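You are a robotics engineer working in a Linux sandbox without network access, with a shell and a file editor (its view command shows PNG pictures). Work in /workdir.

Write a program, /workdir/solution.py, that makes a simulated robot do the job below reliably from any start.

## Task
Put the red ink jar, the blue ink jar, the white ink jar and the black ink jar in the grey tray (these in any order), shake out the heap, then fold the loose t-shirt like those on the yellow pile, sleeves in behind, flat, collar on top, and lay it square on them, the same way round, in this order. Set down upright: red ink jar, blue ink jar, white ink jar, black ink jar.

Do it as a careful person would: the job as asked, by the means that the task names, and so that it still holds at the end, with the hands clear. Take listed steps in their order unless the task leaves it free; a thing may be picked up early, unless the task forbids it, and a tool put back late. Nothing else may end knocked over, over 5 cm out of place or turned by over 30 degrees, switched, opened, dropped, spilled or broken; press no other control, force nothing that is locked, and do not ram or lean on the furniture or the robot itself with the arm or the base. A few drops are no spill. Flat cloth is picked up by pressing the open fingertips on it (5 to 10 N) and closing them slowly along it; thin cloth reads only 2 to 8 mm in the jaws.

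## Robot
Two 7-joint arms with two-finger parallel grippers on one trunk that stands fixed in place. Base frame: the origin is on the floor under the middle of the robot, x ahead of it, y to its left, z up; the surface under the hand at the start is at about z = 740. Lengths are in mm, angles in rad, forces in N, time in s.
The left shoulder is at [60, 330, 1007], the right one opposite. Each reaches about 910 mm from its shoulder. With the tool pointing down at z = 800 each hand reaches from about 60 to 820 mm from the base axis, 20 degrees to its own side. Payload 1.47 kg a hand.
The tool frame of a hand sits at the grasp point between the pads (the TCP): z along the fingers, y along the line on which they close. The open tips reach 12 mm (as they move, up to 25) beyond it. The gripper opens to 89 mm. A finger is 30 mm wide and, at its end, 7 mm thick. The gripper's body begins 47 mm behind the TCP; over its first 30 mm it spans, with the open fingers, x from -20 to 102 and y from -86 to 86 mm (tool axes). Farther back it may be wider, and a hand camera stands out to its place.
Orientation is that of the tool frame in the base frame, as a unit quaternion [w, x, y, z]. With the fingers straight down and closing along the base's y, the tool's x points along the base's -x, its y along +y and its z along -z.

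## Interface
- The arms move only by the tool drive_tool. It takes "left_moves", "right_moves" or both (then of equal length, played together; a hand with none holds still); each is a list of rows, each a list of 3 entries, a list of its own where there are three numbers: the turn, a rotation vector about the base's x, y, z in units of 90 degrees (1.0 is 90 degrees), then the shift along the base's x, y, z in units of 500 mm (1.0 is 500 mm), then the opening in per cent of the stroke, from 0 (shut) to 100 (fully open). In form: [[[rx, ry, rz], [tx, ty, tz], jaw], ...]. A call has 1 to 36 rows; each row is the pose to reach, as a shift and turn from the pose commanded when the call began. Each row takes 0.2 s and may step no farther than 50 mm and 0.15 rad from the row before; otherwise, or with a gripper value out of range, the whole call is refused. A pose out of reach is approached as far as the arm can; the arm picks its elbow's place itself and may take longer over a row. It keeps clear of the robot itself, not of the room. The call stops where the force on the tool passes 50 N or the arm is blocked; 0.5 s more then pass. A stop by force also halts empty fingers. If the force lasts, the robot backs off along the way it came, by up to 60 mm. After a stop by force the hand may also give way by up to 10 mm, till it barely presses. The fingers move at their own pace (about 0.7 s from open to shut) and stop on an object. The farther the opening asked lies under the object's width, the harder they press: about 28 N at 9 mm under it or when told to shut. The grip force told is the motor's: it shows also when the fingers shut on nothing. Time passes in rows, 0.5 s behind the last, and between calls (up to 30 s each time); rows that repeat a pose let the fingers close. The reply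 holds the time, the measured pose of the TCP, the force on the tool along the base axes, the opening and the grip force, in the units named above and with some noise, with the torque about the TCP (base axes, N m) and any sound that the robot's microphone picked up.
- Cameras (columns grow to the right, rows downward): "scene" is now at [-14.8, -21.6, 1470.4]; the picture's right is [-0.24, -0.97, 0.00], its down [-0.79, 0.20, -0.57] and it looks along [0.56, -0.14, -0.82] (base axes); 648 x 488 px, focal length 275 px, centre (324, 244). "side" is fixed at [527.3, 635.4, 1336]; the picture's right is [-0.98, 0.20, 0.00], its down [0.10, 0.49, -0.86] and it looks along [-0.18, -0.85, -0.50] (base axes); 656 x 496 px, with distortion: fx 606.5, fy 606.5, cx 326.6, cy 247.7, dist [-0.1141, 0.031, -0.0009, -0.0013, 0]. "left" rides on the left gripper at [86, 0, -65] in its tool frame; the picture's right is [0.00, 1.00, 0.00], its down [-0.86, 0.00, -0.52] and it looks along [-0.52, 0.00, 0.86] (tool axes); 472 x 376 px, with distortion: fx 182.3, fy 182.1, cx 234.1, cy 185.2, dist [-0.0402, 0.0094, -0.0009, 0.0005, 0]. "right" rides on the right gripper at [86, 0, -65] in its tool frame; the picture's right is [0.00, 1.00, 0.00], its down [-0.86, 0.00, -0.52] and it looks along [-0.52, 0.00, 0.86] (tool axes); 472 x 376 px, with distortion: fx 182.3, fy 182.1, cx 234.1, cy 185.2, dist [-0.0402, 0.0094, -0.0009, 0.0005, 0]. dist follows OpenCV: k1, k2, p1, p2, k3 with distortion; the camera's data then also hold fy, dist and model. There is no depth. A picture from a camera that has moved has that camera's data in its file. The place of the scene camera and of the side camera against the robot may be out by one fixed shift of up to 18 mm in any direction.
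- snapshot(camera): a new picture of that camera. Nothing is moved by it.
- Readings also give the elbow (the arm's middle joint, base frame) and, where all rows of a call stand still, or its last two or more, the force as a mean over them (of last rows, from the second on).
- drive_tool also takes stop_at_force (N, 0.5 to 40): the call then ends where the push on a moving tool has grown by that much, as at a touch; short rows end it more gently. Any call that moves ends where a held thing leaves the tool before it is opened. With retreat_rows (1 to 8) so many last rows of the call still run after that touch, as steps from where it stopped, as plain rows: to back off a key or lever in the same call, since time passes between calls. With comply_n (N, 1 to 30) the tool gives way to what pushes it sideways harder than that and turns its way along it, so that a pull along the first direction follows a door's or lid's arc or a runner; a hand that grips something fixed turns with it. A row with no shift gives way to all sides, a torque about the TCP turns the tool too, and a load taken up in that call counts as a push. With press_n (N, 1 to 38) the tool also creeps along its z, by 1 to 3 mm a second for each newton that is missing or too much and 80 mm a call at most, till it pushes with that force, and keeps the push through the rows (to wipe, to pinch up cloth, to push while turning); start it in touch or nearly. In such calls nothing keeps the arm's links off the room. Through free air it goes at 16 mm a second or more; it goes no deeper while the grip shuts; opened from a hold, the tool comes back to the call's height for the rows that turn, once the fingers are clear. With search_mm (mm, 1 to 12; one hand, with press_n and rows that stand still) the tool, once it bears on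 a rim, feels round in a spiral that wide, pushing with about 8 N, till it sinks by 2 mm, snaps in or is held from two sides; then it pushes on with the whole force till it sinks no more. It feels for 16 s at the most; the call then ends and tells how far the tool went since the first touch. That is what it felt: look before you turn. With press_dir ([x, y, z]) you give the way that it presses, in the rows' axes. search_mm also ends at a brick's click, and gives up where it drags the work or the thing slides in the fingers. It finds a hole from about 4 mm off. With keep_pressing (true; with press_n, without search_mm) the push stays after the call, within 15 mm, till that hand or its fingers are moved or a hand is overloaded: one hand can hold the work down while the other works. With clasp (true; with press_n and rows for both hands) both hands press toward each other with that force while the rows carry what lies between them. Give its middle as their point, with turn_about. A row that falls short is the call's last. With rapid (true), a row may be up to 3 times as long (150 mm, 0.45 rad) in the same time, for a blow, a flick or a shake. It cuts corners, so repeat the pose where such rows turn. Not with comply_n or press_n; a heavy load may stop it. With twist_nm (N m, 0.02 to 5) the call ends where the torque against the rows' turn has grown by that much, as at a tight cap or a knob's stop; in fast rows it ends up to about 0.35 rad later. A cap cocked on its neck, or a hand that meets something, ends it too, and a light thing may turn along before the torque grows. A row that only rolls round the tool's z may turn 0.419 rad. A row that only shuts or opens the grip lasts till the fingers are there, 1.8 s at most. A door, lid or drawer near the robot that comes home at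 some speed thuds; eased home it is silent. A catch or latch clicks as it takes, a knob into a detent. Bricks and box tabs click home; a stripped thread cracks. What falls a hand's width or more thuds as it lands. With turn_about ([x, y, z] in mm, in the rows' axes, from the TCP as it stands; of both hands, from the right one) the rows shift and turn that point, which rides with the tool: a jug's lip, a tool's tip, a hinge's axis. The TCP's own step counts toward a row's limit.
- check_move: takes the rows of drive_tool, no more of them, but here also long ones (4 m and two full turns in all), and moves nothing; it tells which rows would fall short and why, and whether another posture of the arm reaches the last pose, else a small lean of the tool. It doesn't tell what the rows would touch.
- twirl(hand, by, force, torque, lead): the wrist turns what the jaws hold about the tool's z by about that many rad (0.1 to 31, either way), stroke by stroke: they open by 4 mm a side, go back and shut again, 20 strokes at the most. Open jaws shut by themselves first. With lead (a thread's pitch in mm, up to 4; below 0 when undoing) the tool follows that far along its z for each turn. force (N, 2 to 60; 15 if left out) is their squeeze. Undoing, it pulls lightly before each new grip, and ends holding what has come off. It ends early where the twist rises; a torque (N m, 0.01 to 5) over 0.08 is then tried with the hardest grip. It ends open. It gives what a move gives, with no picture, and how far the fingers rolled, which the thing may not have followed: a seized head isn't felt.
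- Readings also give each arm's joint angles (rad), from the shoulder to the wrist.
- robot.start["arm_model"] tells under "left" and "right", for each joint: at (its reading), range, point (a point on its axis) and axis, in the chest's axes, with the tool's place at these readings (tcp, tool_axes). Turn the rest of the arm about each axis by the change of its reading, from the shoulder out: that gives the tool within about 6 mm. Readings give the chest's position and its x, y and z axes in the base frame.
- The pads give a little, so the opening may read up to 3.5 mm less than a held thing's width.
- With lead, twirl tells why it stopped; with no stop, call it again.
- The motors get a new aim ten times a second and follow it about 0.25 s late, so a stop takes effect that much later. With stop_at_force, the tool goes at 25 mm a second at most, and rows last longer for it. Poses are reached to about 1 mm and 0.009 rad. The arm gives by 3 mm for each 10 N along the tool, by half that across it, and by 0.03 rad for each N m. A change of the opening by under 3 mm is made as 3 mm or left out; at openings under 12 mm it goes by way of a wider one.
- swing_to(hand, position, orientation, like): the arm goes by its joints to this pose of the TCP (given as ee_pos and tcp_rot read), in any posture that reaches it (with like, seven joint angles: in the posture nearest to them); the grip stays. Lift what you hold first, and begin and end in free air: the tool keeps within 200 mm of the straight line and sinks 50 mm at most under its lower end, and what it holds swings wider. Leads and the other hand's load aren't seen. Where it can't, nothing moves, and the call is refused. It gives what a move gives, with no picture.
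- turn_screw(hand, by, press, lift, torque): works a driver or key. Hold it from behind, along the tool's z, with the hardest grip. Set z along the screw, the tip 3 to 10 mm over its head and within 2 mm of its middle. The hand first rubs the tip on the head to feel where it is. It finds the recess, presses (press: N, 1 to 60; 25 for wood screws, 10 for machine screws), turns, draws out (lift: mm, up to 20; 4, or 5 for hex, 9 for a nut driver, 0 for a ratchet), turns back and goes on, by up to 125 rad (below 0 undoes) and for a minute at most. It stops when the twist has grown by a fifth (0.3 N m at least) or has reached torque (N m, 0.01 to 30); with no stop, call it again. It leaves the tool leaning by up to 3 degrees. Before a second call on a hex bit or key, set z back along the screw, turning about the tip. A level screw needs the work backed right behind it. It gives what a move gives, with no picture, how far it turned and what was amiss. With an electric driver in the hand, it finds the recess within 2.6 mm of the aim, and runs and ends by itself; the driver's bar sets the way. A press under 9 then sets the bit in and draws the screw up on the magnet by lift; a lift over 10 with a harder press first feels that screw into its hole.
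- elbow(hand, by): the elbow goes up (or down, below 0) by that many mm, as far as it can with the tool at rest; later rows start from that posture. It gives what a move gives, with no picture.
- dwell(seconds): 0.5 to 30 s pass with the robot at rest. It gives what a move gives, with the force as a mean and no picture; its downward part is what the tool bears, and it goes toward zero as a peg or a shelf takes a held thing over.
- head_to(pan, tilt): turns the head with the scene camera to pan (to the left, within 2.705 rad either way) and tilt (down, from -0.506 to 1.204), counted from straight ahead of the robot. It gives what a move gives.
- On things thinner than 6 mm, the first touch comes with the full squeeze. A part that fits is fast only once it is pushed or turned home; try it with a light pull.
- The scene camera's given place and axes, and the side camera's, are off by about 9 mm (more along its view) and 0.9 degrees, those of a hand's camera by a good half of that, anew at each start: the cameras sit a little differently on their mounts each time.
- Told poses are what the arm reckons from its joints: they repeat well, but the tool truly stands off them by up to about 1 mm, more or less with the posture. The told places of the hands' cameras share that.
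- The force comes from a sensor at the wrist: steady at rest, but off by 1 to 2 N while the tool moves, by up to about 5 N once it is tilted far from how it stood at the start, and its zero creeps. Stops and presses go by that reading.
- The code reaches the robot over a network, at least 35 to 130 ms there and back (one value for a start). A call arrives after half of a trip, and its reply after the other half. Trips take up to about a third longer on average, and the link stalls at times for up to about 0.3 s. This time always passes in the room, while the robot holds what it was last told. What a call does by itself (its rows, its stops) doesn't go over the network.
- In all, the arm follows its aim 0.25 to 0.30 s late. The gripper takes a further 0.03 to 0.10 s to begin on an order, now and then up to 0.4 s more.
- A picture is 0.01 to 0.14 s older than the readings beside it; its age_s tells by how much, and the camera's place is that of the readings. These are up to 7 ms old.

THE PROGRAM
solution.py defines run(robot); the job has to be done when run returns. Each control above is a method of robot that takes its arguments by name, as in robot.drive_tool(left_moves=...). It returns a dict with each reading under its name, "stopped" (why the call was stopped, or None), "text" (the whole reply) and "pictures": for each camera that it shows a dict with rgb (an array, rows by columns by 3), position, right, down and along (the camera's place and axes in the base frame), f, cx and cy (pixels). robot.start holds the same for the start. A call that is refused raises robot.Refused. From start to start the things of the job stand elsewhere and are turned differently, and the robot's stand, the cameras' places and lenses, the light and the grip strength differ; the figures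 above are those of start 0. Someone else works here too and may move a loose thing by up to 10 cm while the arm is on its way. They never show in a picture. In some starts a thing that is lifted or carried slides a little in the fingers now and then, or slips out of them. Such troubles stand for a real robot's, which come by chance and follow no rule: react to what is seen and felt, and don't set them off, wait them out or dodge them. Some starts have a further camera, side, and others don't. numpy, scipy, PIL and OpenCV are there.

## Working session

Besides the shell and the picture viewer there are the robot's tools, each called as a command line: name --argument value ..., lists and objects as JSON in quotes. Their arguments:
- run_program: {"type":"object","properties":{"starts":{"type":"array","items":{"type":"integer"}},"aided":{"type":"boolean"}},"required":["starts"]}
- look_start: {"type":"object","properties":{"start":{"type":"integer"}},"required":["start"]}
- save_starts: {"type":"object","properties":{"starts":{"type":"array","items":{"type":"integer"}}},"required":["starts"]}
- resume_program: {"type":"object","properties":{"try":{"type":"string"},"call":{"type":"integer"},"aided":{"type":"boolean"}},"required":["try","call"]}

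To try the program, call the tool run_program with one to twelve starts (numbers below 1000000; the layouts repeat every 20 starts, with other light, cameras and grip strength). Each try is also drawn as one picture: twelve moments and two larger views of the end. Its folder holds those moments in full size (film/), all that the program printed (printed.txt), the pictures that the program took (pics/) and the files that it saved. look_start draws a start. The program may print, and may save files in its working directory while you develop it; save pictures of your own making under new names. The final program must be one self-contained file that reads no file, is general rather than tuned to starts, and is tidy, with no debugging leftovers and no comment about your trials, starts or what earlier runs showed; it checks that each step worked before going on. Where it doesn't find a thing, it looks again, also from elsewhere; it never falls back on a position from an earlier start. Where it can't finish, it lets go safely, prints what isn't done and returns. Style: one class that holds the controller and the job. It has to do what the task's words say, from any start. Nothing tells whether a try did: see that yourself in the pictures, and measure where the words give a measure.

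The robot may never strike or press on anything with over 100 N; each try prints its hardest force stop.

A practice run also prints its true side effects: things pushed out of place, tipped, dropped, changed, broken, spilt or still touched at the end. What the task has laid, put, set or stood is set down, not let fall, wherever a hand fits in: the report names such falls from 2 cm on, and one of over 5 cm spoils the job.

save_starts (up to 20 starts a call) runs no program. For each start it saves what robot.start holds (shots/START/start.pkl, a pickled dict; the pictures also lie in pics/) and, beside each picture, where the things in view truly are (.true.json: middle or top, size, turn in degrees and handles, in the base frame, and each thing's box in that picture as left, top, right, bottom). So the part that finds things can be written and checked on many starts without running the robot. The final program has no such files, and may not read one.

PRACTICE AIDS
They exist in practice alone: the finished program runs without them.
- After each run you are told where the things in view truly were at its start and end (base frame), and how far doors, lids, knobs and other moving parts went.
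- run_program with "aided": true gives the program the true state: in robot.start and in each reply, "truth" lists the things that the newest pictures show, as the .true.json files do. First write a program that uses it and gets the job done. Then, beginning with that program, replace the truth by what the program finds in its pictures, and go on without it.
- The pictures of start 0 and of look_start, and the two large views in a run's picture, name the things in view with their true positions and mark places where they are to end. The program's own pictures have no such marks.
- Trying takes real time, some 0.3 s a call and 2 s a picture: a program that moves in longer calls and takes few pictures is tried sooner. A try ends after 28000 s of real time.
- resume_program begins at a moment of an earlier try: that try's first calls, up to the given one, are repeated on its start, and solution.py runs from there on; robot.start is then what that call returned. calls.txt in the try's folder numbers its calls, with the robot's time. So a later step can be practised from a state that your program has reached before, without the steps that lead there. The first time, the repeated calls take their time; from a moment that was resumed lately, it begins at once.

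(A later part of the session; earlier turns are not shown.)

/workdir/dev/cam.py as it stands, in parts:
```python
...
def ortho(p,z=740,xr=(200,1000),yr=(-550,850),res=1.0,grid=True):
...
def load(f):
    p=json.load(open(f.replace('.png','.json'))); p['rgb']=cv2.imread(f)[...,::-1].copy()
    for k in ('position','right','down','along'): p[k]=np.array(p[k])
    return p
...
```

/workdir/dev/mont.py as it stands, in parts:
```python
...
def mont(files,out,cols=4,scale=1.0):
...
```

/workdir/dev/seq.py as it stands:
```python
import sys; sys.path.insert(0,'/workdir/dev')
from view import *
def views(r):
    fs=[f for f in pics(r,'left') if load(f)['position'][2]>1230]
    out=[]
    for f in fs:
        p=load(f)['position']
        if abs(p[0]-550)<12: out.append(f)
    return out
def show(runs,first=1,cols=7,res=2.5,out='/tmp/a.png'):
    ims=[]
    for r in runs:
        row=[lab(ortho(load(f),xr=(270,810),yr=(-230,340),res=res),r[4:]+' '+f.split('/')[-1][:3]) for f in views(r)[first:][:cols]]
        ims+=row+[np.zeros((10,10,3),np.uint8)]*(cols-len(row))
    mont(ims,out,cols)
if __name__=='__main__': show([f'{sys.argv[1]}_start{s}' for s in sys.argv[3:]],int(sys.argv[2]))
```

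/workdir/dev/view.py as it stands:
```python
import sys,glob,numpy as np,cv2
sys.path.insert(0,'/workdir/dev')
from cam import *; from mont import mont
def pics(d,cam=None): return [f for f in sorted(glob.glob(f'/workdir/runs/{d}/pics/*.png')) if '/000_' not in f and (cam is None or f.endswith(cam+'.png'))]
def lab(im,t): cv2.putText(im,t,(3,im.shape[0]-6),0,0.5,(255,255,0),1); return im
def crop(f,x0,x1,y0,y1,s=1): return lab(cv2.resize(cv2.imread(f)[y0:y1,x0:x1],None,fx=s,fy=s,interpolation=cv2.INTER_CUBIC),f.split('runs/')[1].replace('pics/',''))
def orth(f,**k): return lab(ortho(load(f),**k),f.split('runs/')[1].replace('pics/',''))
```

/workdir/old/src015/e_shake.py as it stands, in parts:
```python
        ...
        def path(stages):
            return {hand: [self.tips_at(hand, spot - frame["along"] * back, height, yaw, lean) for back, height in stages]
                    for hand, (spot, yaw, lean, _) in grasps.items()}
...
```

```bash
cd /workdir; cat src/e_shake.py src/f_fold.py
```

```text
    # --------------------------------------------------------- handling of cloth

    def holds_cloth(self, hands):
        return all(self.aim[hand][6] < 0.1 and self.opening(hand) > 0.6 for hand in hands)

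    def pinch(self, grasps, jaw=36.0, height=0.0, over=70.0):
        """Press the open fingertips on cloth and close them.  A grasp is the spot where they meet,
        the yaw, the lean, and the side from which one finger sweeps in while the other stays."""
        approach, close = {}, {}
        for hand, (spot, yaw, lean, sweep) in grasps.items():
            start = spot + sweep * jaw / 2
            approach[hand] = [self.tips_at(hand, start, z, yaw, lean, jaw) for z in (over, height + 14)]
            close[hand] = ([self.tips_at(hand, start, z, yaw, lean, jaw) for z in (height + 7, height, height)]
                           + [self.tips_at(hand, spot, height, yaw, lean)] * 3)
        if self.move(approach, FAST) and self.move(close) and self.holds_cloth(grasps):
            return True
        self.let_go(dict.fromkeys(grasps, np.zeros(2)))
        return False

    def edge_grasp(self, hand, edge, outward, near_yaw, bite=BITE, lean=(0, 0)):
        lean = self.reach_lean(hand, edge, lean=lean, line=self.left_of(outward), most=32)
        return edge - outward * bite, self.yaw_along(outward, near_yaw), lean, outward

    def in_reach(self, grasps):
        return all(self.reaches(hand, spot + outward * (BITE - 1), 0, lean)
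                   for hand, (spot, _, lean, outward) in grasps.items())

    def let_go(self, ways, jaw=30.0, back=10.0):
        """Open the fingers and draw each hand away to the side on which the cloth's edge is to fall."""
        paths = {}
        for hand, way in ways.items():
            (xy, height), aim = self.tips(hand), self.aim[hand]
            paths[hand] = [self.reaching(hand, xy + way * (jaw / 2 + away), height + rise, aim[3], aim[4:6], jaw)
                           for away, rise in ((0, 1), (0, 1), (back, 22), (back, 65))]
        self.move(paths)

    def take_edge(self, grasps, turn, **options):
        """Pinch both ends of an edge that is turned by an angle from lying across the lane."""
        self.grip_yaw = {hand: grasp[1] - turn for hand, grasp in grasps.items()}
        return self.pinch(grasps, **options)

    def set_down(self):
        """After a mishap: lower what the hands still hold onto the lane and let go of it."""
        self.raise_elbows()
        holders = [hand for hand in HANDS if self.holds_cloth([hand])]
        if len(holders) == 1:
            hand = holders[0]
            xy = np.array([540, self.lane - SIDE[hand] * 30])
            self.travel(**{hand: self.tips_at(hand, xy, max(self.tips(hand)[1], 100), self.aim[hand][3])})
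            self.move({hand: [self.tips_at(hand, xy, 25, self.aim[hand][3])]})
        elif holders:
            (left, now), (right, _) = map(self.tips, HANDS)
            half = min(np.linalg.norm(left - right) / 2, 170)
            self.sweep([self.holding((HANG_X, self.lane), height, half) for height in (max(now, 100), 25)])
        self.let_go(dict.fromkeys(holders or HANDS, np.zeros(2)))

    def holding(self, middle, height, half, turn=0.0, lean=0.0):
        """Poses of both hands on an edge that is turned by an angle from lying across the lane."""
        return {hand: self.reaching(hand, middle + SIDE[hand] * half * self.heading(90 + turn), height,
                                    self.grip_yaw[hand] + turn, lean * self.heading(turn)) for hand in HANDS}

    def sweep(self, stages, step=45.0):
        """Take both hands through their stages; True if they got through and still hold the cloth."""
        return self.move({hand: [stage[hand] for stage in stages] for hand in HANDS}, step) and self.holds_cloth(HANDS)

    def look_at_shirt(self, z=3.0):
        """The loose shirt as seen from above, or None."""
        for offset in ((0, 0), (-70, 0), (70, -60), (20, 110)):
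            spot = np.array([550, self.lane]) + offset
            picture = self.look_from("left", self.viewpoint("left", spot, 530, lean=(11, 0)))
            pieces = self.cloth_pieces(picture, self.table["left"] + z, spot, 420, self.pile_footprint(12))
            if pieces and not pieces[0]["cut"]:
                return pieces[0]
        return None

    # --------------------------------------------------------------- shaking out

    def corners(self, outline):
        """Indices of the convex corners of an outline that runs counter-clockwise."""
        before = np.roll(outline, 24, 0) - outline
        after = np.roll(outline, -24, 0) - outline
        angle = (self.bearing(before.T) - self.bearing(after.T)) % 360
        sharpest = np.min([np.roll(angle, shift) for shift in range(-14, 15)], 0)
        return np.flatnonzero((angle == sharpest) & (angle < 130))

    @staticmethod
    def stitching(shirt, edge, inward):
        """How much darker than the cloth on both its sides a line is that runs 9 to 15 mm inside an edge."""
        shade, origin = shirt["shade"]
        cells = (edge[:, None] + np.arange(3, 22)[:, None] * inward - origin) / PIXEL
        rows = cv2.remap(shade, np.float32(cells), None, cv2.INTER_LINEAR)
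        means = np.array([part.mean(0) for part in np.array_split(rows, 4)])
        return np.median((np.minimum(means[:, :7], means[:, 12:]) - means[:, 6:13]).max(1))

    def find_hem(self, shirt):
        """The hem's two corners, counter-clockwise: a straight edge between square corners that has the hem's
        full width, or most of it and its stitching.  None if it does not show."""
        outline = shirt["outline"]
        corners = self.corners(outline)
        best, hem = np.inf, None
        for first in corners:
            rolled = np.roll(outline, -first, 0)
            for last in (corners - first) % len(outline):
                width = np.linalg.norm(rolled[last] - rolled[0])
                if not HEM_WIDTH - 80 < width < HEM_WIDTH + 20:
                    continue
                inward = self.left_of(rolled[last] - rolled[0]) / width
                bow = np.abs((rolled[:last] - rolled[0]) @ inward).max()
                up_first, up_last = rolled[-40], rolled[(last + 40) % len(rolled)]
                skew = max(np.degrees(np.arccos(np.clip(self.unit(side) @ inward, -1, 1)))
                           for side in (up_first - rolled[0], up_last - rolled[last]))
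                flaw = max(bow / 28, skew / 35, (HEM_WIDTH - width) / 38,
                           abs(np.linalg.norm(up_last - up_first) - HEM_WIDTH + 9) / 40)
                middle = rolled[last // 8:last * 7 // 8]
                stitched = bow < 32 and skew < 45 and self.stitching(shirt, middle, inward) > 0.03
                if (stitched or flaw < 1) and flaw - 5 * stitched < best:
                    best, hem = flaw - 5 * stitched, (rolled[0], rolled[last])
        return hem

    def shirt_frame(self, origin, along, **sizes):
        """A shirt's frame: the hem's middle, the way to the collar, and the way across toward the robot's left."""
        along = self.unit(along)
        return dict(sizes, origin=origin, along=along, across=self.left_of(along) * np.sign(along[0]))

    @staticmethod
    def place(frame, across, along):
        return frame["origin"] + across * frame["across"] + along * frame["along"]

    def sides(self, shirt, frame, first, last, side=1):
        """Stations along a shirt, and its least and greatest offset toward a side at each."""
        return self.profile(shirt["outline"], frame["origin"], frame["along"], side * frame["across"], first, last)

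    def ends(self, shirt, frame, first, last, side=1):
        """Stations across a shirt toward a side, and its least and greatest offset toward the collar at each."""
        return self.profile(shirt["outline"], frame["origin"], side * frame["across"], frame["along"], first, last)

    def centred(self, frame, stations, offsets, **sizes):
        """A frame, moved onto the line that runs through offsets at stations."""
        slope, offset = self.fit_line(stations, offsets)
        return self.shirt_frame(self.place(frame, offset, 0), frame["along"] + slope * frame["across"], **sizes)

    def flat_frame(self, shirt, hem):
        """The frame of a shirt that lies open along the lane, face down and its collar near; else None."""
        frame = self.shirt_frame(np.mean(hem, 0), self.left_of(hem[1] - hem[0]))
        stations, low, high = self.sides(shirt, frame, 15, 200)
        in_lane = frame["along"][0] <= -0.97 and abs(frame["origin"][1] - self.lane) <= 25
        if len(stations) < 35 or self.shows_print(shirt) or not in_lane:
            return None
        frame = self.centred(frame, stations, (low + high) / 2, half=np.median(high - low) / 2)
        frame["length"] = ((shirt["outline"] - frame["origin"]) @ frame["along"]).max()
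        _, low, high = self.sides(shirt, frame, 15, frame["length"] - 80)
        whole = min(-low.max(), high.min()) > frame["half"] - 16 and 2 * frame["half"] > HEM_WIDTH - 8
        return frame if whole and SHIRT_LENGTH[0] < frame["length"] < SHIRT_LENGTH[1] else None

    def turn_of(self, line):
        """The angle by which a line that points from the right hand to the left is turned from across the lane."""
        return (self.bearing(line) + 90) % 360 - 180

    def end_grasps(self, ends):
        """Grasps at two ends of the shirt, the left one first."""
        line = self.unit(ends[0] - ends[1])
        return {hand: self.edge_grasp(hand, end, SIDE[hand] * line, 180 + self.turn_of(line), END_BITE)
                for hand, end in zip(HANDS, ends)}

    def best_ends(self, points, scores):
        """Of all pairs of points, the best scored one that lies in the lane and that the hands reach."""
        inside = np.abs(points[:, 1] - self.lane) < np.ptp(self.lane_edges) / 2 - 25
        bearings = self.bearing(points.T)
        scores = scores * (inside[:, None] & inside & (bearings[:, None] > bearings))
        for pair in np.argsort(-scores, axis=None)[:(scores > 0).sum()]:
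            ends = points[list(np.unravel_index(pair, scores.shape))]
            if self.in_reach(self.end_grasps(ends)):
                return ends
        return None

    def far_ends(self, points, across=False):
        """The two points of an outline that lie farthest apart; or, with `across`, the point that lies farthest
        from the line between those and the one of them that is farther from it."""
        points = points[::4]
        spans = np.linalg.norm(points[:, None] - points, axis=-1)
        ends = self.best_ends(points, spans)
        if ends is None or not across:
            return ends
        third = points[np.abs((points - ends[0]) @ self.left_of(ends[1] - ends[0])).argmax()]
        other = max(ends, key=lambda end: np.linalg.norm(end - third))
        right, left = (np.linalg.norm(points - xy, axis=1) for xy in sorted([third, other], key=self.bearing))
        return self.best_ends(points, (spans > 200) / (1 + left[:, None] + right))

    def sleeve_ends(self, shirt, hem):
        """The two points of the shirt's upper half that lie farthest to its sides."""
        line, points = self.unit(hem[1] - hem[0]), shirt["outline"][::4]
        points = points[(points - hem[0]) @ self.left_of(line) > 200]
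        return self.best_ends(points, np.abs((points[:, None] - points) @ line))

    def changed_ends(self, shirt):
        """The ends at which a shirt was let go across the lane, now with the far one for the left hand."""
        points = shirt["outline"][::4]
        points = points[points[:, 1] < points[:, 1].min() + 55]
        return self.best_ends(points, points[:, None, 0] - points[:, 0])

    def print_side(self, shirt, left):
        """1 if the print shows with its red sail toward `left`, -1 if the other way round, 0 if it does not show."""
        return self.shows_print(shirt) and np.sign((shirt["red"].mean(0) - shirt["blue"].mean(0)) @ left)

    def red_side(self, shirt, hem):
        """The way to the shirt's side that has the red sail; where no print shows, it is taken to lie face down."""
        line = self.unit(hem[0] - hem[1])
        return line if self.print_side(shirt, line) > 0 else -line

    def stretch_by_ends(self, ends):
        """Take two ends of the shirt, lift them and draw them apart till it is taut; returns half the span."""
        turn = self.turn_of(ends[0] - ends[1])
        if not self.take_edge(self.end_grasps(ends), turn, jaw=END_BITE + 7, height=3, over=130):
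            return None
        middle, half = np.mean(ends, 0), max(np.linalg.norm(ends[0] - ends[1]) / 2 - END_BITE, 110)
        way = [HANG_X, self.lane] - middle
        if self.sweep([self.holding(middle + way * part, STRETCH_HEIGHT * part ** 0.5, half, turn * (1 - part))
                       for part in (0.25, 0.5, 0.75, 1)], 80):
            self.raise_elbows()
            apart = {hand: [self.shifted(hand, dy=SIDE[hand] * (270 - half))] for hand in HANDS}
            self.move(apart, 3, stop_at_force=2.5)
            if self.holds_cloth(HANDS):
                return (self.tips("left")[0][1] - self.tips("right")[0][1]) / 2 - 5
        self.set_down()
        return None

    def facing(self):
        """For a shirt that is stretched between the hands: 1 if the head's camera sees it facing the robot,
        -1 if it sees it facing away, 0 if it sees no print."""
        level = self.table["left"] + STRETCH_HEIGHT - 60
        pieces = self.cloth_pieces(self.snapshot("scene"), level, (HANG_X, self.lane), 170)
        return self.print_side(pieces[0], [0, 1]) if pieces else 0

    def hang_length(self):
        """How far a shirt that has been shaken hangs down from the hands, as the head's camera sees it."""
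        picture, level = self.snapshot("scene"), self.table["left"] + SHAKE_HEIGHT
        pieces = self.cloth_pieces(picture, level, (HANG_X - 140, self.lane), 200)
        if not pieces:
            return SHAKE_HEIGHT
        eye, nearest = picture["position"], pieces[0]["outline"][:, 0].min()
        return (eye[2] - level) * (HANG_X - nearest) / (nearest - eye[0])

    def lay_down(self, half, across):
        """Draw the shirt that hangs from its ends onto the table, along the lane or across it."""
        middle, top = np.array([HANG_X, self.lane]), np.clip(self.hang_length() + 45, 250, SHAKE_HEIGHT)
        self.log('  top', round(top))
        first, last = np.array([(510, 125), (510, -45)] if across else [(710, self.lane), (390, self.lane)])
        turn, slack = (90, 20) if across else (0, 0)
        stages = [self.holding(middle + (first - middle) * part, SHAKE_HEIGHT + (top - SHAKE_HEIGHT) * part,
                               half - slack * part, turn * part) for part in (0.2, 0.4, 0.6, 0.8, 1, 1, 1)]
        stages += [self.holding(first + (last - first) * part ** 0.85, top + (10 - top) * part,
                                half - max(slack, 20 * part), turn) for part in np.arange(1, 11) / 10]
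< truncated lines 253-272 >
...ed_side):
        """Hang the shirt from the corners of its hem, shake it, and draw it out along the lane.  It comes to lie
        face down if the left hand can take its red side without crossing the right one."""
        corners = sorted(hem, key=lambda corner: -corner @ red_side)
        if self.bearing(corners[0]) < self.bearing(corners[1]) - 3:
            corners.reverse()
        line, outward = self.unit(corners[0] - corners[1]), self.left_of(self.unit(hem[0] - hem[1]))
        turn = self.turn_of(line)
        near_yaw = turn + (90 if turn > 25 else 270)
        grasps = {hand: self.edge_grasp(hand, corner - SIDE[hand] * line * HEM_INSET, outward, near_yaw)
                  for hand, corner in zip(HANDS, corners)}
        if not (self.in_reach(grasps) and self.take_edge(grasps, turn)):
            return False
        middle, half = np.mean(corners, 0), np.linalg.norm(corners[0] - corners[1]) / 2 - HEM_INSET + 1
        way = [540, self.lane] - middle
        lifted = self.sweep([self.holding(middle + way * part, 5 + 260 * part, half, turn * (1 - part))
                             for part in (0.25, 0.5, 0.75, 1)], 90)
        self.raise_elbows()
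        shake = [(400, 465), (400, 425), (400, 465), (400, 465), (377, 455), (353, 445), (330, 435), (330, 435)]
        draw = [(340, 417), (350, 400), (385, 372), *np.linspace((420, 345), (690, 50), 8), (712, 28), (733, 7)]
        stages = [self.holding((x, self.lane), height, half, lean=10) for x, height in shake + draw]
        if not (lifted and self.sweep(stages, 90)):
            self.set_down()
            return False
        self.let_go(dict.fromkeys(HANDS, np.array([1.0, 0.0])))
        return True

    def draw_out(self, spot, height=0.0):
        """Lift the shirt with the left hand from a spot at a height, and lay it in a line across the lane."""
        def over(xy, z):
            return self.reaching("left", xy, z, 180, jaw=self.aim["left"][6])

        self.travel(left=over(spot, height + 140))
        grasp = spot, 180, self.reach_lean("left", spot, line=np.array([1, 0])), np.zeros(2)
        if not self.pinch({"left": grasp}, jaw=50, height=height + 3, over=height + 110):
            return False
        first, last = np.array([HANG_X, self.lane - 100]), np.array([HANG_X, self.lane + 170])
        path = [over(spot, 250), over(first, 440), over(first, 380), over(first, 440), over(first, 440)]
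        path += [over(first + (last - first) * part, 440 - 425 * part) for part in (0.3, 0.6, 1)]
        if not (self.move({"left": path}) and self.holds_cloth(["left"])):
            self.set_down()
            return False
        self.let_go({"left": np.array([0.0, 1.0])}, 50, back=0)
        return True

    def shake_out(self):
        """Spread the heap by its ends till the hem shows, and then hang it from the hem and from the sleeves
        in turn, till it lies open.  What fails twice is followed by a pull with one hand.
        Returns the shirt and its frame, or None."""
        spreads, failures, last = 0, 0, None
        for _ in range(24):
            shirt = self.look_at_shirt()
            if shirt is None:
                return None
            hem = self.find_hem(shirt)
            frame = last == "hung" and hem and self.flat_frame(shirt, hem)
            if frame:
                return shirt, frame
            self.log('  ACT', 'draw' if failures > 1 else 'swap' if last == 'across' else 'ends%d' % (spreads % 2) if hem is None else 'sleeves' if last == 'hung' or failures else 'hem')
            if failures > 1:
                goal = np.array([500, self.lane + 60]) + 150 * self.heading(100 * failures)
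                edge = shirt["outline"][np.linalg.norm(shirt["outline"] - goal, axis=1).argmin()]
                last, spreads = self.draw_out(edge + 15 * self.unit(shirt["centre"] - edge)) and "drawn", 0
            elif last == "across":
                last, spreads = self.spread_by_ends(self.changed_ends(shirt), red_side=(1, 0)), 0
            elif hem is None:
                last = self.spread_by_ends(self.far_ends(shirt["outline"], across=spreads % 2))
                spreads += bool(last)
            elif last == "hung" or failures:
                last = self.spread_by_ends(self.sleeve_ends(shirt, hem), self.red_side(shirt, hem))
            else:
                last = self.lay_out_by_hem(hem, self.red_side(shirt, hem)) and "hung"
            failures = 0 if last else failures + 1
        return None
    # ------------------------------------------------------------------- folding

    def arc(self, hand, grasp, end, lean, rise, rows):
        """Poses that carry pinched cloth over a fold, low enough to leave it slack."""
        start, yaw, first_lean, _ = grasp
        peak = 0.375 * np.linalg.norm(end - start)
        poses = []
        for part in np.arange(1, rows + 1) / rows:
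            done = (part + np.sin(np.pi * part / 2) ** 2) / 2
            poses.append(self.tips_at(hand, start + (end - start) * done, peak * np.sin(np.pi * part) + rise * part,
                                      yaw, first_lean + (lean - first_lean) * done))
        return poses

    def side_fold(self, hand, frame, side, reach, station, crease, lean=0.0, dodge=0.0):
        """A grasp at a side of the shirt, leaning toward the hem, and the arc that folds it in about a crease.
        As the arc begins, the hand also leans by `dodge` to the left, which takes its wrist to the right."""
        outward, ahead = side * frame["across"], -frame["along"]
        grasp = self.edge_grasp(hand, self.place(frame, side * reach, station), outward, 180, lean=ahead * lean)
        spot, yaw, first_lean, _ = grasp
        end = spot - outward * 2 * (reach - BITE - crease)
        last_lean = self.reach_lean(hand, end - 30 * outward, lean=ahead * lean, line=ahead)
        rise = 7 if hand == "left" else 12
        return grasp, self.arc(hand, (spot, yaw, first_lean + [0, dodge], outward), end, last_lean, rise, 8)

    def fold_side(self, shirt, frame, side, deeper):
        """Fold one side in: the right hand takes it at the sleeve's seam and makes room, then the left one takes
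        the hem's corner.  Both grasps lie deeper in by some mm."""
        stations, _, reach = self.sides(shirt, frame, 15, SHOULDER_STATION, side)
        outward, crease = side * frame["across"], self.pile["width"] / 2
        at_sleeve = min(np.median(reach[np.abs(stations - SLEEVE_SEAM[1]) < 16]), SLEEVE_SEAM[0])
        at_hem = np.median(reach[stations < 40])
        seam, seam_arc = self.side_fold("right", frame, side, at_sleeve - deeper, SLEEVE_SEAM[1], crease - 4,
                                        dodge=16 * (side > 0))
        corner, corner_arc = self.side_fold("left", frame, side, at_hem - deeper, 18 + deeper, crease + 3, lean=22)
        self.travel(left=self.rest_pose("left") + [0, 110 * (side + 1), 0, 0, 0, 0, 0])
        if not self.pinch({"right": seam}, jaw=30):
            return False
        self.move({"right": seam_arc[1:2]})
        self.move({"left": [self.tips_at("left", corner[0], 150, *corner[1:3], 36)]}, FAST)
        if not self.pinch({"left": corner}):
            self.move({"right": [seam_arc[0], self.tips_at("right", seam[0], 8, *seam[1:3])]})
            self.let_go({"right": outward}, 20, back=0)
            return False
        self.move({"left": corner_arc, "right": seam_arc[1:2] + seam_arc[1:]})
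        self.let_go(dict.fromkeys(HANDS, -outward))
        return True

    def refit(self, shirt, frame, side):
        """The frame again, from the hem and a side that is still open."""
        stations, _, reach = self.sides(shirt, frame, 25, 200, side)
        frame = self.centred(frame, stations, side * (reach - frame["half"]), half=frame["half"])
        return dict(frame, origin=self.place(frame, 0, np.median(self.ends(shirt, frame, 0, 130, side)[1])))

    def strip_frame(self, shirt, frame):
        """The frame of the strip that is left when both sides are folded in."""
        stations, low, high = self.sides(shirt, frame, 20, 380)
        self.log('  strip', low[::12].round().tolist(), high[::12].round().tolist())
        frame = self.centred(frame, stations, (low + high) / 2, half=np.median(high - low) / 2)
        _, hem, collar = self.ends(shirt, frame, -70, 70)
        hem, collar = np.median(hem), np.percentile(collar, 85)
        return dict(frame, origin=self.place(frame, 0, hem), length=collar - hem)

    def fold_in_half(self, shirt, frame, deeper):
        """Carry the strip's collar over to its hem, so that the part with the collar is as long as the pile."""
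        outward, bite = frame["along"], 28 + deeper
        crease = frame["length"] - self.pile["length"] - self.P.get('longer', 24)
        grasps, paths = {}, {}
        for hand in HANDS:
            across = SIDE[hand] * max(frame["half"] - 22, 64)
            edge = np.median(self.ends(shirt, frame, across - 10, across + 10)[2])
            grasps[hand] = self.edge_grasp(hand, self.place(frame, across, edge), outward, 180 + 90 * SIDE[hand], bite)
            end = self.place(frame, across, 2 * crease - edge + bite)
            lean = self.reach_lean(hand, end - 30 * outward, lean=-25 * outward, line=outward)
            paths[hand] = self.arc(hand, grasps[hand], end, lean, 12, 12)
        if not self.pinch(grasps, jaw=bite + 20, height=1):
            return False
        self.move(paths)
        self.let_go(dict.fromkeys(HANDS, -outward), 35)
        return True

    def misfit(self, packet):
        """How far a folded shirt is from the pile's size, from a rectangle or from having its print in the middle,
        as a share of what is allowed."""
        axes = np.array([packet["ahead"], self.left_of(packet["ahead"])])
        size = np.array([packet["length"], packet["width"]])
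        beyond = (np.abs((packet["outline"] - packet["centre"]) @ axes.T) - size / 2).max()
        aside = ((packet["red"].mean(0) + packet["blue"].mean(0)) / 2 - packet["centre"]) @ axes[1]
        self.log('  misfit', round(beyond), round(packet['width']), round(packet['length']), round(aside))
        return max(*np.abs(size - [self.pile["length"], self.pile["width"]]) / 25, beyond / 15, abs(aside) / 22)

    def look_at_packet(self, ahead):
        """The folded shirt in the lane if it is neat, with its print on top and its collar ahead; else None."""
        shirt = self.look_at_shirt(15)
        if shirt is None or self.print_side(shirt, self.left_of(ahead)) <= 0:
            return None
        packet = dict(shirt, **self.rectangle(shirt, self.rectangle(shirt, ahead)["ahead"]))
        self.log('half', self.brief(packet), self.tr())
        return packet if self.misfit(packet) < 1 else None

    def fold(self, shirt, frame):
        """Fold both sides onto the back and then the collar over; returns the folded shirt if it is neat."""
        for side in (-1, 1):
            for deeper in (0, 6, 12):
                folded = self.fold_side(shirt, frame, side, deeper)
                shirt = self.look_at_shirt(5)
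                if shirt is None:
                    return None
                if folded:
                    break
                frame = self.refit(shirt, frame, side)
            frame = self.refit(shirt, frame, 1) if side < 0 else self.strip_frame(shirt, frame)
            reach = self.sides(shirt, frame, 15, SHOULDER_STATION, side)[2]
            self.log('side', side, folded, reach[::9].round().tolist(), self.brief(frame), self.tr())
            if np.abs(reach - self.pile["width"] / 2).max() > 25:
                return None
        for deeper in (0, 8, 16):
            if self.fold_in_half(shirt, frame, deeper):
                return self.look_at_packet(-frame["along"])
            shirt = self.look_at_shirt(5)
            if shirt is None:
                break
            frame = self.strip_frame(shirt, frame)
        return None

    # --------------------------------------------------------- laying on the pile

    def longest_draw(self, corner, ahead, hang, height):
        """How far ahead of a corner of the pile the right hand gets at a height, up to nearly the shirt's hang."""
        for draw in np.arange(hang - 15, hang / 2, -5):
            xy = corner + ahead * draw
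            if self.reaches("right", xy, height, self.reach_lean("right", xy, height, ahead * 15)):
                return draw
        return hang / 2

    def lay_on_pile(self, packet):
        """Hang the folded shirt from the corners of its fold and draw it onto the pile, collar first."""
        ahead, bite, half = packet["ahead"], 28, max(packet["width"] / 2 - 20, 64)
        fold, turn = packet["centre"] - ahead * packet["length"] / 2, self.bearing(ahead)
        grasps = {hand: self.edge_grasp(hand, fold + SIDE[hand] * half * self.left_of(ahead), -ahead,
                                        180 + 90 * SIDE[hand], bite) for hand in HANDS}
        self.travel()
        if not self.take_edge(grasps, turn, jaw=bite + 22, height=4, over=80):
            return False
        hang, top = packet["length"] - bite, self.pile["top"] - self.table["left"]
        high = hang + top + 25
        stages = [self.holding(fold + ahead * (bite + hang * 0.4 * part), high * part, half, turn, 15 * part)
                  for part in (0.1, 0.3, 0.65, 1)]
        ahead, turn = self.pile["ahead"], self.bearing(self.pile["ahead"])
        near = self.pile["centre"] - ahead * (packet["length"] / 2 - bite + 8)
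        draw = self.longest_draw(near - self.left_of(ahead) * half, ahead, hang, hang + top)
        self.log('  run', round(draw), round(hang))
        if not self.sweep(stages + [self.holding(near + ahead * draw, high, half, turn, 15)] * 3):
            self.set_down()
            return False
        self.sweep([self.holding(near + ahead * min(draw, hang * (1 - part)),
                                 top + 4 + hang * (1 - part) + 10 * np.sin(np.pi * part), half, turn, 15 + 5 * part)
                    for part in np.arange(0, 11) / 10])
        self.let_go(dict.fromkeys(HANDS, -ahead), 30, back=15)
        return True

    def lies_on_pile(self):
        """Whether the shirt shows its print on the pile, the same way round, with the edges of both together."""
        top = self.folded_shirt(self.pile["centre"], self.pile["top"] + 12)
        self.log('laid', self.brief(top), self.tr(), self.tr('folded yellow t-shirt'))
        return (top is not None and self.misfit(top) < 1 and top["ahead"] @ self.pile["ahead"] > np.cos(np.radians(10))
                and np.linalg.norm(top["centre"] - self.pile["centre"]) < 15)

    def take_off_pile(self):
        """Bring whatever lies loose on the pile back to the lane, by its collar or else by its middle."""
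        height = self.pile["top"] - self.table["left"] + 2
        for ahead in (self.pile["length"] / 2 - 20, 0):
            if self.draw_out(self.pile["centre"] + ahead * self.pile["ahead"], height):
                return
```

```bash
cd /workdir; cat dev/pk.py; cat dev/cam.py dev/mont.py; ls runs/017_start100 runs/017_start100/pics runs/017_start100/film
```

```text
import sys; sys.path.insert(0,'/workdir/dev')
from seq import *
import re,ast
def rows(run,S,out='/tmp/a.png',res=1.25):
    ims=[]
    for s in S:
        r=f'{run}_start{s}'; v=views(r); t=open(f'/workdir/runs/{r}/log.txt').read()
        lane=float(re.findall(r'\] lane (\S+)',t)[0]); p=ast.literal_eval(re.findall(r"\] pile .*?(\{'area.*?\})",t)[-1])
        ims.append(lab(ortho(load(v[-2]),z=748,xr=(310,590),yr=(lane-125,lane+125),res=res,grid=False),str(s)))
        ims.append(ortho(load(v[-1]),z=760,xr=(550,830),yr=(lane-125,lane+125),res=res,grid=False))
        c=p['centre']; q=load(pics(r,'left')[-1]); im=ortho(q,z=797,xr=(c[0]-140,c[0]+140),yr=(c[1]-140,c[1]+140),res=res,grid=False)
        a=np.array(p['ahead']); b=np.array([-a[1],a[0]]); P=[np.array(c)+a*i*p['length']/2+b*j*p['width']/2 for i,j in((1,1),(1,-1),(-1,-1),(-1,1))]
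        cv2.polylines(im,[np.int32([[(c[1]+140-y)/res,(c[0]+140-x)/res] for x,y in P])],True,(255,0,0),1); ims.append(im)
    mont(ims,out,9)
if __name__=='__main__': rows(sys.argv[1],sys.argv[2:] or sorted(int(f.split('start')[1]) for f in glob.glob(f'/workdir/runs/{sys.argv[1]}_start*')))
import numpy as np, cv2, pickle, json
def project(p,P):
    P=np.asarray(P,float); d=P-np.asarray(p['position'])
    z=d@np.asarray(p['along']); z=np.where(z>1,z,np.nan)
    x=d@np.asarray(p['right'])/z; y=d@np.asarray(p['down'])/z
    if 'dist' in p:
        k1,k2,p1,p2,k3=p['dist']; r2=x*x+y*y; k=1+k1*r2+k2*r2**2+k3*r2**3
        x,y=x*k+2*p1*x*y+p2*(r2+2*x*x), y*k+p1*(r2+2*y*y)+2*p2*x*y
    return np.stack([p['f']*x+p['cx'],p.get('fy',p['f'])*y+p['cy']],-1)
def ortho(p,z=740,xr=(200,1000),yr=(-550,850),res=1.0,grid=True):
    xs=np.arange(xr[1],xr[0],-res); ys=np.arange(yr[1],yr[0],-res)
    X,Y=np.meshgrid(xs,ys,indexing='ij')
    uv=np.nan_to_num(project(p,np.stack([X,Y,np.full_like(X,z)],-1)),nan=-99).astype(np.float32)
    im=cv2.remap(np.ascontiguousarray(p['rgb'][...,::-1]),uv[...,0],uv[...,1],cv2.INTER_CUBIC)
    if grid:
        for x in range(int(np.ceil(xr[0]/100))*100,int(xr[1]),100):
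            r=int((xr[1]-x)/res); cv2.line(im,(0,r),(12,r),(0,255,0),1); cv2.putText(im,str(x),(14,r+4),0,0.4,(0,255,0),1)
            for y in range(int(np.ceil(yr[0]/100))*100,int(yr[1]),100):
                c=int((yr[1]-y)/res); cv2.drawMarker(im,(c,r),(0,255,0),cv2.MARKER_CROSS,5,1)
        for y in range(int(np.ceil(yr[0]/100))*100,int(yr[1]),100):
            c=int((yr[1]-y)/res); cv2.putText(im,str(y),(c-12,12),0,0.4,(0,255,0),1)
    return im
def load(f):
    p=json.load(open(f.replace('.png','.json'))); p['rgb']=cv2.imread(f)[...,::-1].copy()
    for k in ('position','right','down','along'): p[k]=np.array(p[k])
    return p
def start(s): return pickle.load(open(f'/workdir/shots/{s}/start.pkl','rb'))
def true(s,cam='scene'):
    t=json.load(open(f'/workdir/shots/{s}/pics/000_{cam}.true.json'))
    return {x['name']:x for x in (t if isinstance(t,list) else t['things'])}
import sys, cv2, numpy as np
def mont(files,out,cols=4,scale=1.0):
    ims=[cv2.imread(f) if isinstance(f,str) else f for f in files]
    ims=[cv2.resize(i,None,fx=scale,fy=scale,interpolation=cv2.INTER_AREA if scale<1 else cv2.INTER_CUBIC) for i in ims]
    h=max(i.shape[0] for i in ims); w=max(i.shape[1] for i in ims)
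    rows=(len(ims)+cols-1)//cols
    M=np.zeros((rows*h,cols*w,3),np.uint8)
    for k,i in enumerate(ims):
        r,c=divmod(k,cols); M[r*h:r*h+i.shape[0],c*w:c*w+i.shape[1]]=i
        if isinstance(files[k],str): cv2.putText(M,files[k][-28:],(c*w+3,r*h+14),0,0.45,(0,255,0),1)
    cv2.imwrite(out,M)
if __name__=='__main__':
    mont(sys.argv[4:],sys.argv[1],int(sys.argv[2]),float(sys.argv[3]))
runs/017_start100:
calls.txt
film
film.png
pics
printed.txt
solution.py

runs/017_start100/film:
00_0s.png
01_26s.png
02_43s.png
03_68s.png
04_90s.png
05_108s.png
06_136s.png
07_161s.png
08_203s.png
09_240s.png
10_284s.png
11_354s.png

runs/017_start100/pics:
000_left.json
000_left.png
000_right.json
000_right.png
000_scene.json
000_scene.png
000_side.json
000_side.png
006_left.json
006_left.png
027_right.json
027_right.png
030_right.json
030_right.png
034_right.json
034_right.png
037_right.json
037_right.png
041_right.json
041_right.png
044_right.json
044_right.png
048_right.json
048_right.png
051_right.json
051_right.png
072_right.json
072_right.png
075_right.json
075_right.png
095_right.json
095_right.png
099_right.json
099_right.png
118_right.json
118_right.png
121_right.json
121_right.png
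140_right.json
140_right.png
144_left.json
144_left.png
154_left.json
154_left.png
158_left.json
158_left.png
161_left.json
161_left.png
164_left.json
164_left.png
168_left.json
168_left.png
171_left.json
171_left.png
174_left.json
174_left.png
180_scene.json
180_scene.png
182_scene.json
182_scene.png
189_left.json
189_left.png
201_left.json
201_left.png
218_left.json
218_left.png
235_left.json
235_left.png
245_left.json
245_left.png
248_left.json
248_left.png
261_left.json
261_left.png
```

```bash
cd /workdir; cat > dev/fin.py <<'EOF'
# final views of unaided runs: pile before and after, measured
import sys; sys.path.insert(0,'/workdir/dev')
from view import *
def yellow(im):
    b,g,r=[im[...,k].astype(float) for k in range(3)]
    return ((g-b>0.3*g+4)&(r>0.8*g)).astype(np.uint8)
def rect(im,res):
    m=cv2.morphologyEx(yellow(im),cv2.MORPH_OPEN,np.ones((3,3),np.uint8))
    cs=cv2.findContours(m,cv2.RETR_EXTERNAL,cv2.CHAIN_APPROX_NONE)[0]
    mid=np.array(im.shape[1::-1])/2
    cs=[c for c in cs if cv2.contourArea(c)*res*res>15000]
    c=min(cs,key=lambda c:np.linalg.norm(c[:,0].mean(0)-mid))
    return c
def one(r,res=0.9):
    L=pics(r,'left'); last=load(L[-1])
    # camera stands at centre+(25,0)
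    c=last['position'][:2]-[25,0]
    k=dict(xr=(c[0]-160,c[0]+160),yr=(c[1]-150,c[1]+150),res=res,grid=False)
    after=ortho(last,z=797,**k); before=ortho(load(L[-2]),z=772,**k)
    cb=rect(before,res); ca=rect(after,res)
    R=cv2.minAreaRect(cb); box=cv2.boxPoints(R)
    out=max(-cv2.pointPolygonTest(box.astype(np.float32),tuple(map(float,p)),True) for p in ca[::3,0])*res
    Ra=cv2.minAreaRect(ca)
    cv2.polylines(after,[np.int32(box)],True,(255,0,0),1)
    print(r,'pile',np.round(np.sort(R[1])*res),'after',np.round(np.sort(Ra[1])*res),'shift',np.round((np.array(Ra[0])-R[0])*res),'turn',round((Ra[2]-R[2]+45)%90-45,1),'out',round(out,1))
    return lab(after,r)
if __name__=='__main__':
    run=sys.argv[1]; S=sys.argv[2:] or sorted(int(f.split('start')[1]) for f in glob.glob(f'/workdir/runs/{run}_start*'))
    mont([one(f'{run}_start{s}') for s in S],'/tmp/a.png',4)
EOF
python dev/fin.py 017
```

```text
017_start100 pile [185. 221.] after [181. 228.] shift [ 1. -4.] turn -3.2 out 9.7
017_start101 pile [181. 219.] after [187. 225.] shift [-1.  3.] turn -5.1 out 9.7
017_start104 pile [189. 227.] after [199. 237.] shift [0. 0.] turn -3.2 out 9.6
017_start105 pile [181. 219.] after [184. 230.] shift [-2. -2.] turn -2.7 out 9.7
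017_start106 pile [184. 220.] after [209. 217.] shift [-4. -6.] turn -2.7 out 17.0
017_start107 pile [184. 221.] after [199. 228.] shift [-3.  1.] turn -2.6 out 13.4
017_start108 pile [176. 212.] after [188. 201.] shift [ 4. -0.] turn -2.1 out 7.2
017_start109 pile [191. 230.] after [206. 235.] shift [-5. -2.] turn -4.5 out 16.1
017_start111 pile [181. 217.] after [194. 214.] shift [-4. -3.] turn -2.8 out 13.9
017_start113 pile [178. 214.] after [181. 219.] shift [4. 3.] turn 4.8 out 8.8
017_start114 pile [182. 218.] after [198. 221.] shift [ 4. -6.] turn -0.7 out 11.9
017_start119 pile [186. 224.] after [191. 214.] shift [-6.  1.] turn -1.9 out 8.7
```

View /tmp/a.png

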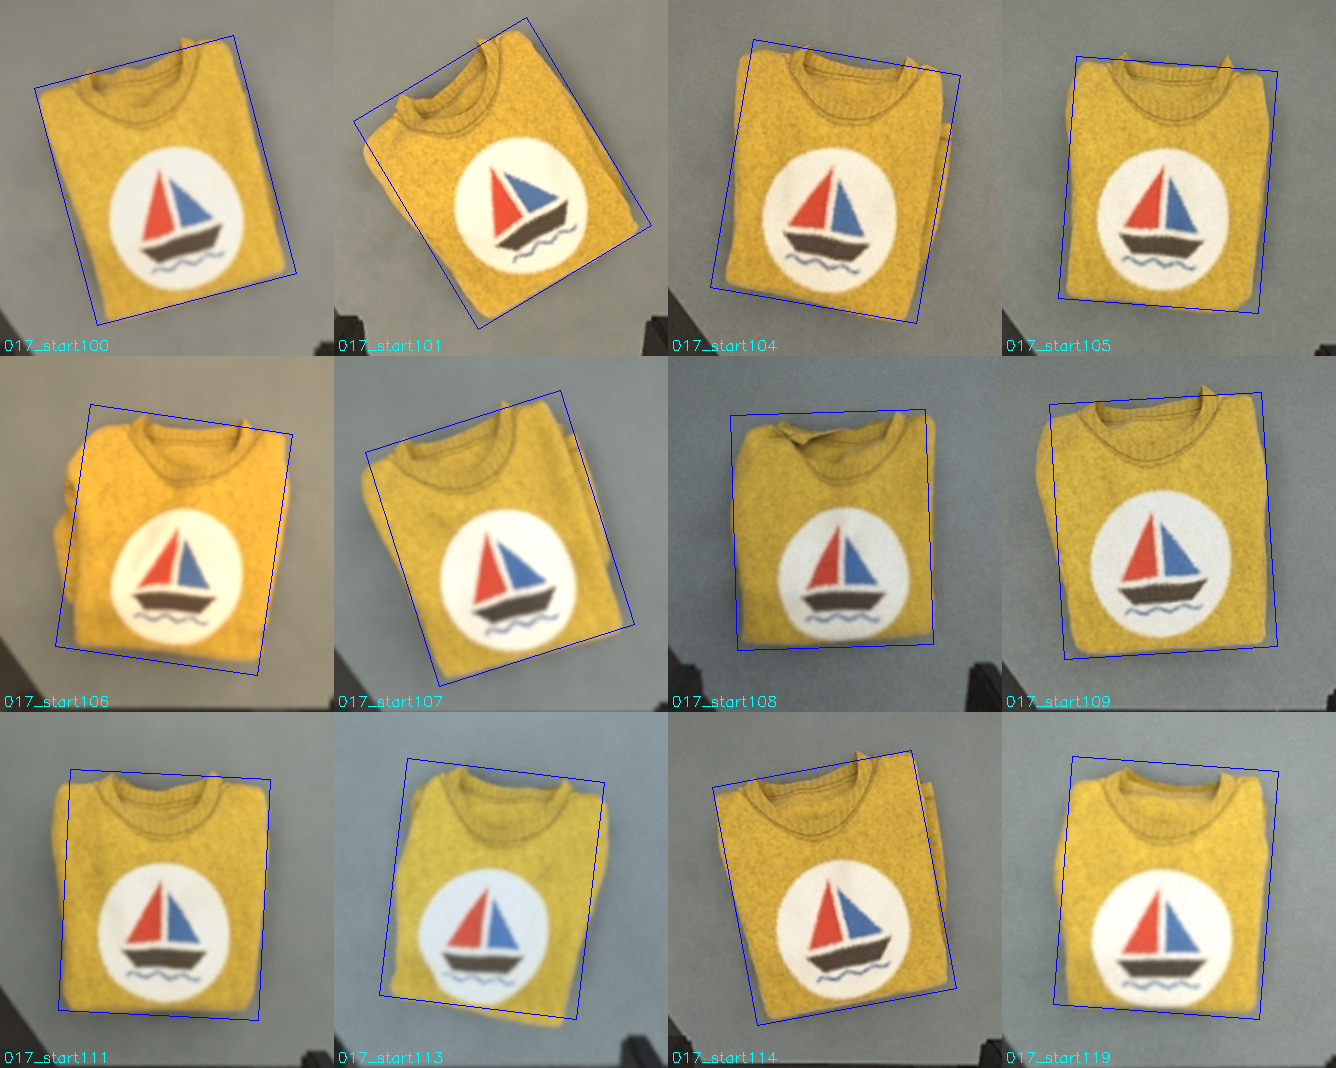

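```bash
cd /workdir; cat dev/seq.py; python - <<'EOF'
import sys; sys.path.insert(0,'/workdir/dev')
from view import *
r='017_start106'
L=pics(r,'left'); print([f[-12:] for f in L])
ims=[orth(f,z=745,xr=(280,830),yr=(-250,330),res=1.4,grid=False) for f in L[8:-2]]
mont(ims,'/tmp/a.png',4)
EOF
```

```text
import sys; sys.path.insert(0,'/workdir/dev')
from view import *
def views(r):
    fs=[f for f in pics(r,'left') if load(f)['position'][2]>1230]
    out=[]
    for f in fs:
        p=load(f)['position']
        if abs(p[0]-550)<12: out.append(f)
    return out
def show(runs,first=1,cols=7,res=2.5,out='/tmp/a.png'):
    ims=[]
    for r in runs:
        row=[lab(ortho(load(f),xr=(270,810),yr=(-230,340),res=res),r[4:]+' '+f.split('/')[-1][:3]) for f in views(r)[first:][:cols]]
        ims+=row+[np.zeros((10,10,3),np.uint8)]*(cols-len(row))
    mont(ims,out,cols)
if __name__=='__main__': show([f'{sys.argv[1]}_start{s}' for s in sys.argv[3:]],int(sys.argv[2]))
['006_left.png', '144_left.png', '154_left.png', '157_left.png', '161_left.png', '164_left.png', '167_left.png', '171_left.png', '174_left.png', '190_left.png', '205_left.png', '216_left.png', '233_left.png', '249_left.png', '259_left.png', '263_left.png', '276_left.png']
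```

View /workdir/runs/017_start106/film.png

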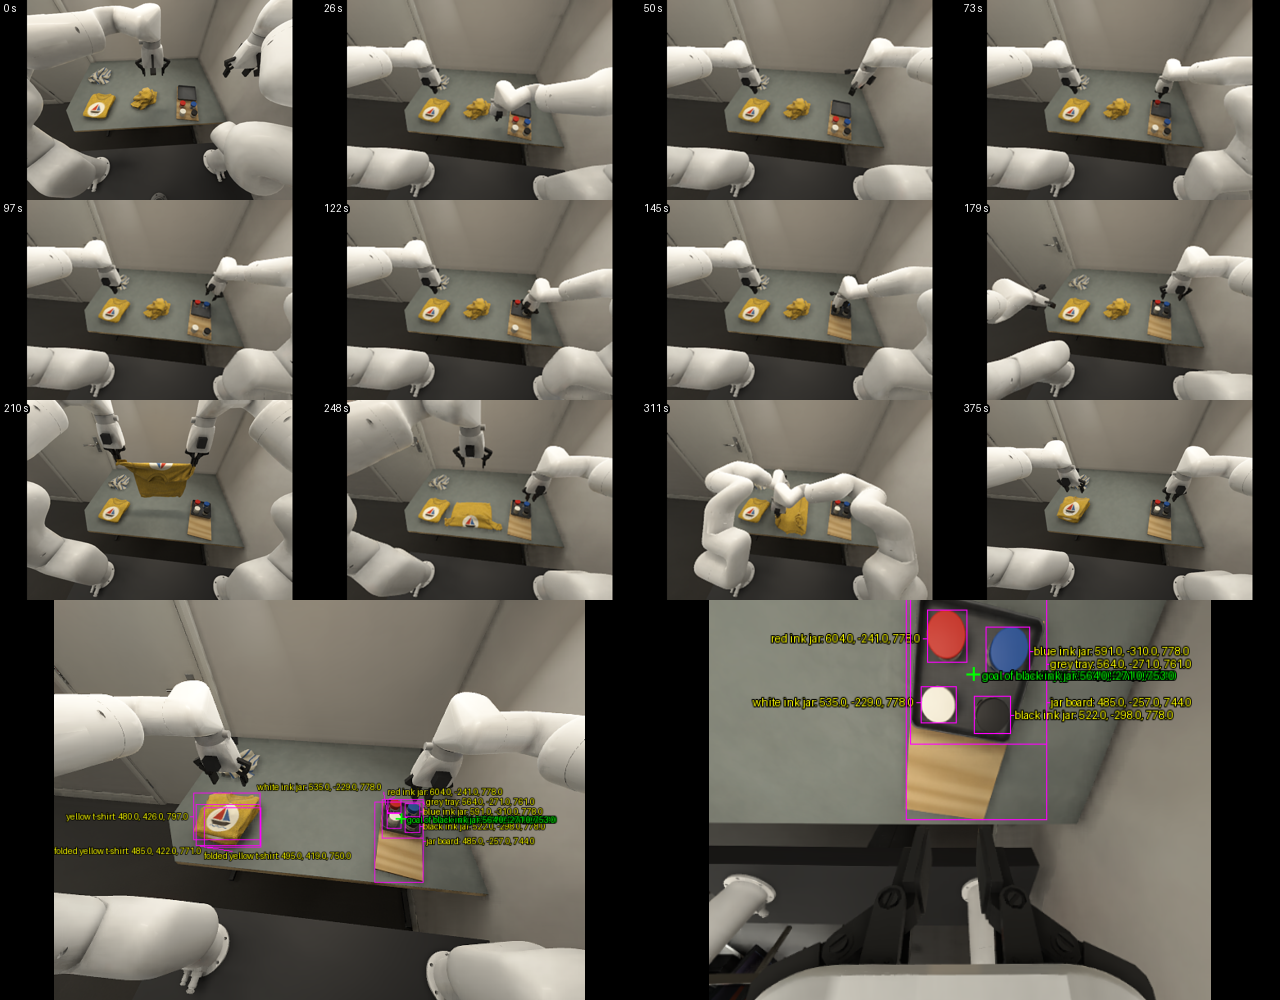

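View /tmp/a.png

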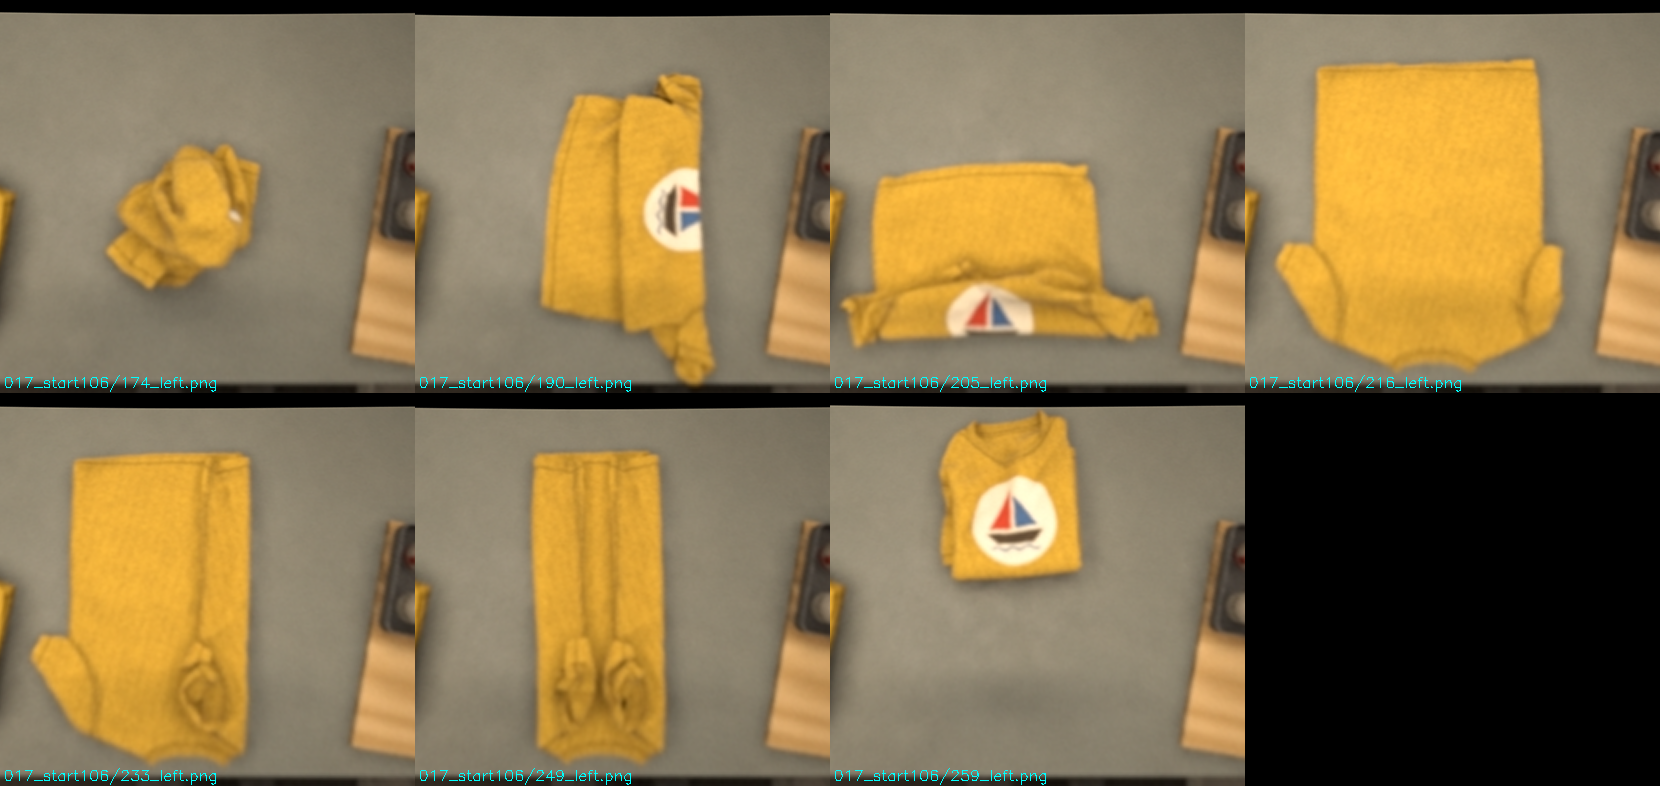

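```bash
cd /workdir; python - <<'EOF'
import sys; sys.path.insert(0,'/workdir/dev')
from seq import *
ims=[]
for r in ('017_start109','017_start111'):
    row=[lab(ortho(load(f),xr=(270,830),yr=(-230,340),res=2.6,grid=False),r[4:]+' '+f.split('/')[-1][:3]) for f in views(r)[1:]]
    row+=[np.zeros((10,10,3),np.uint8)]*(-len(row)%7); ims+=row
mont(ims,'/tmp/a.png',7)
EOF
```

```text
(no output)
```

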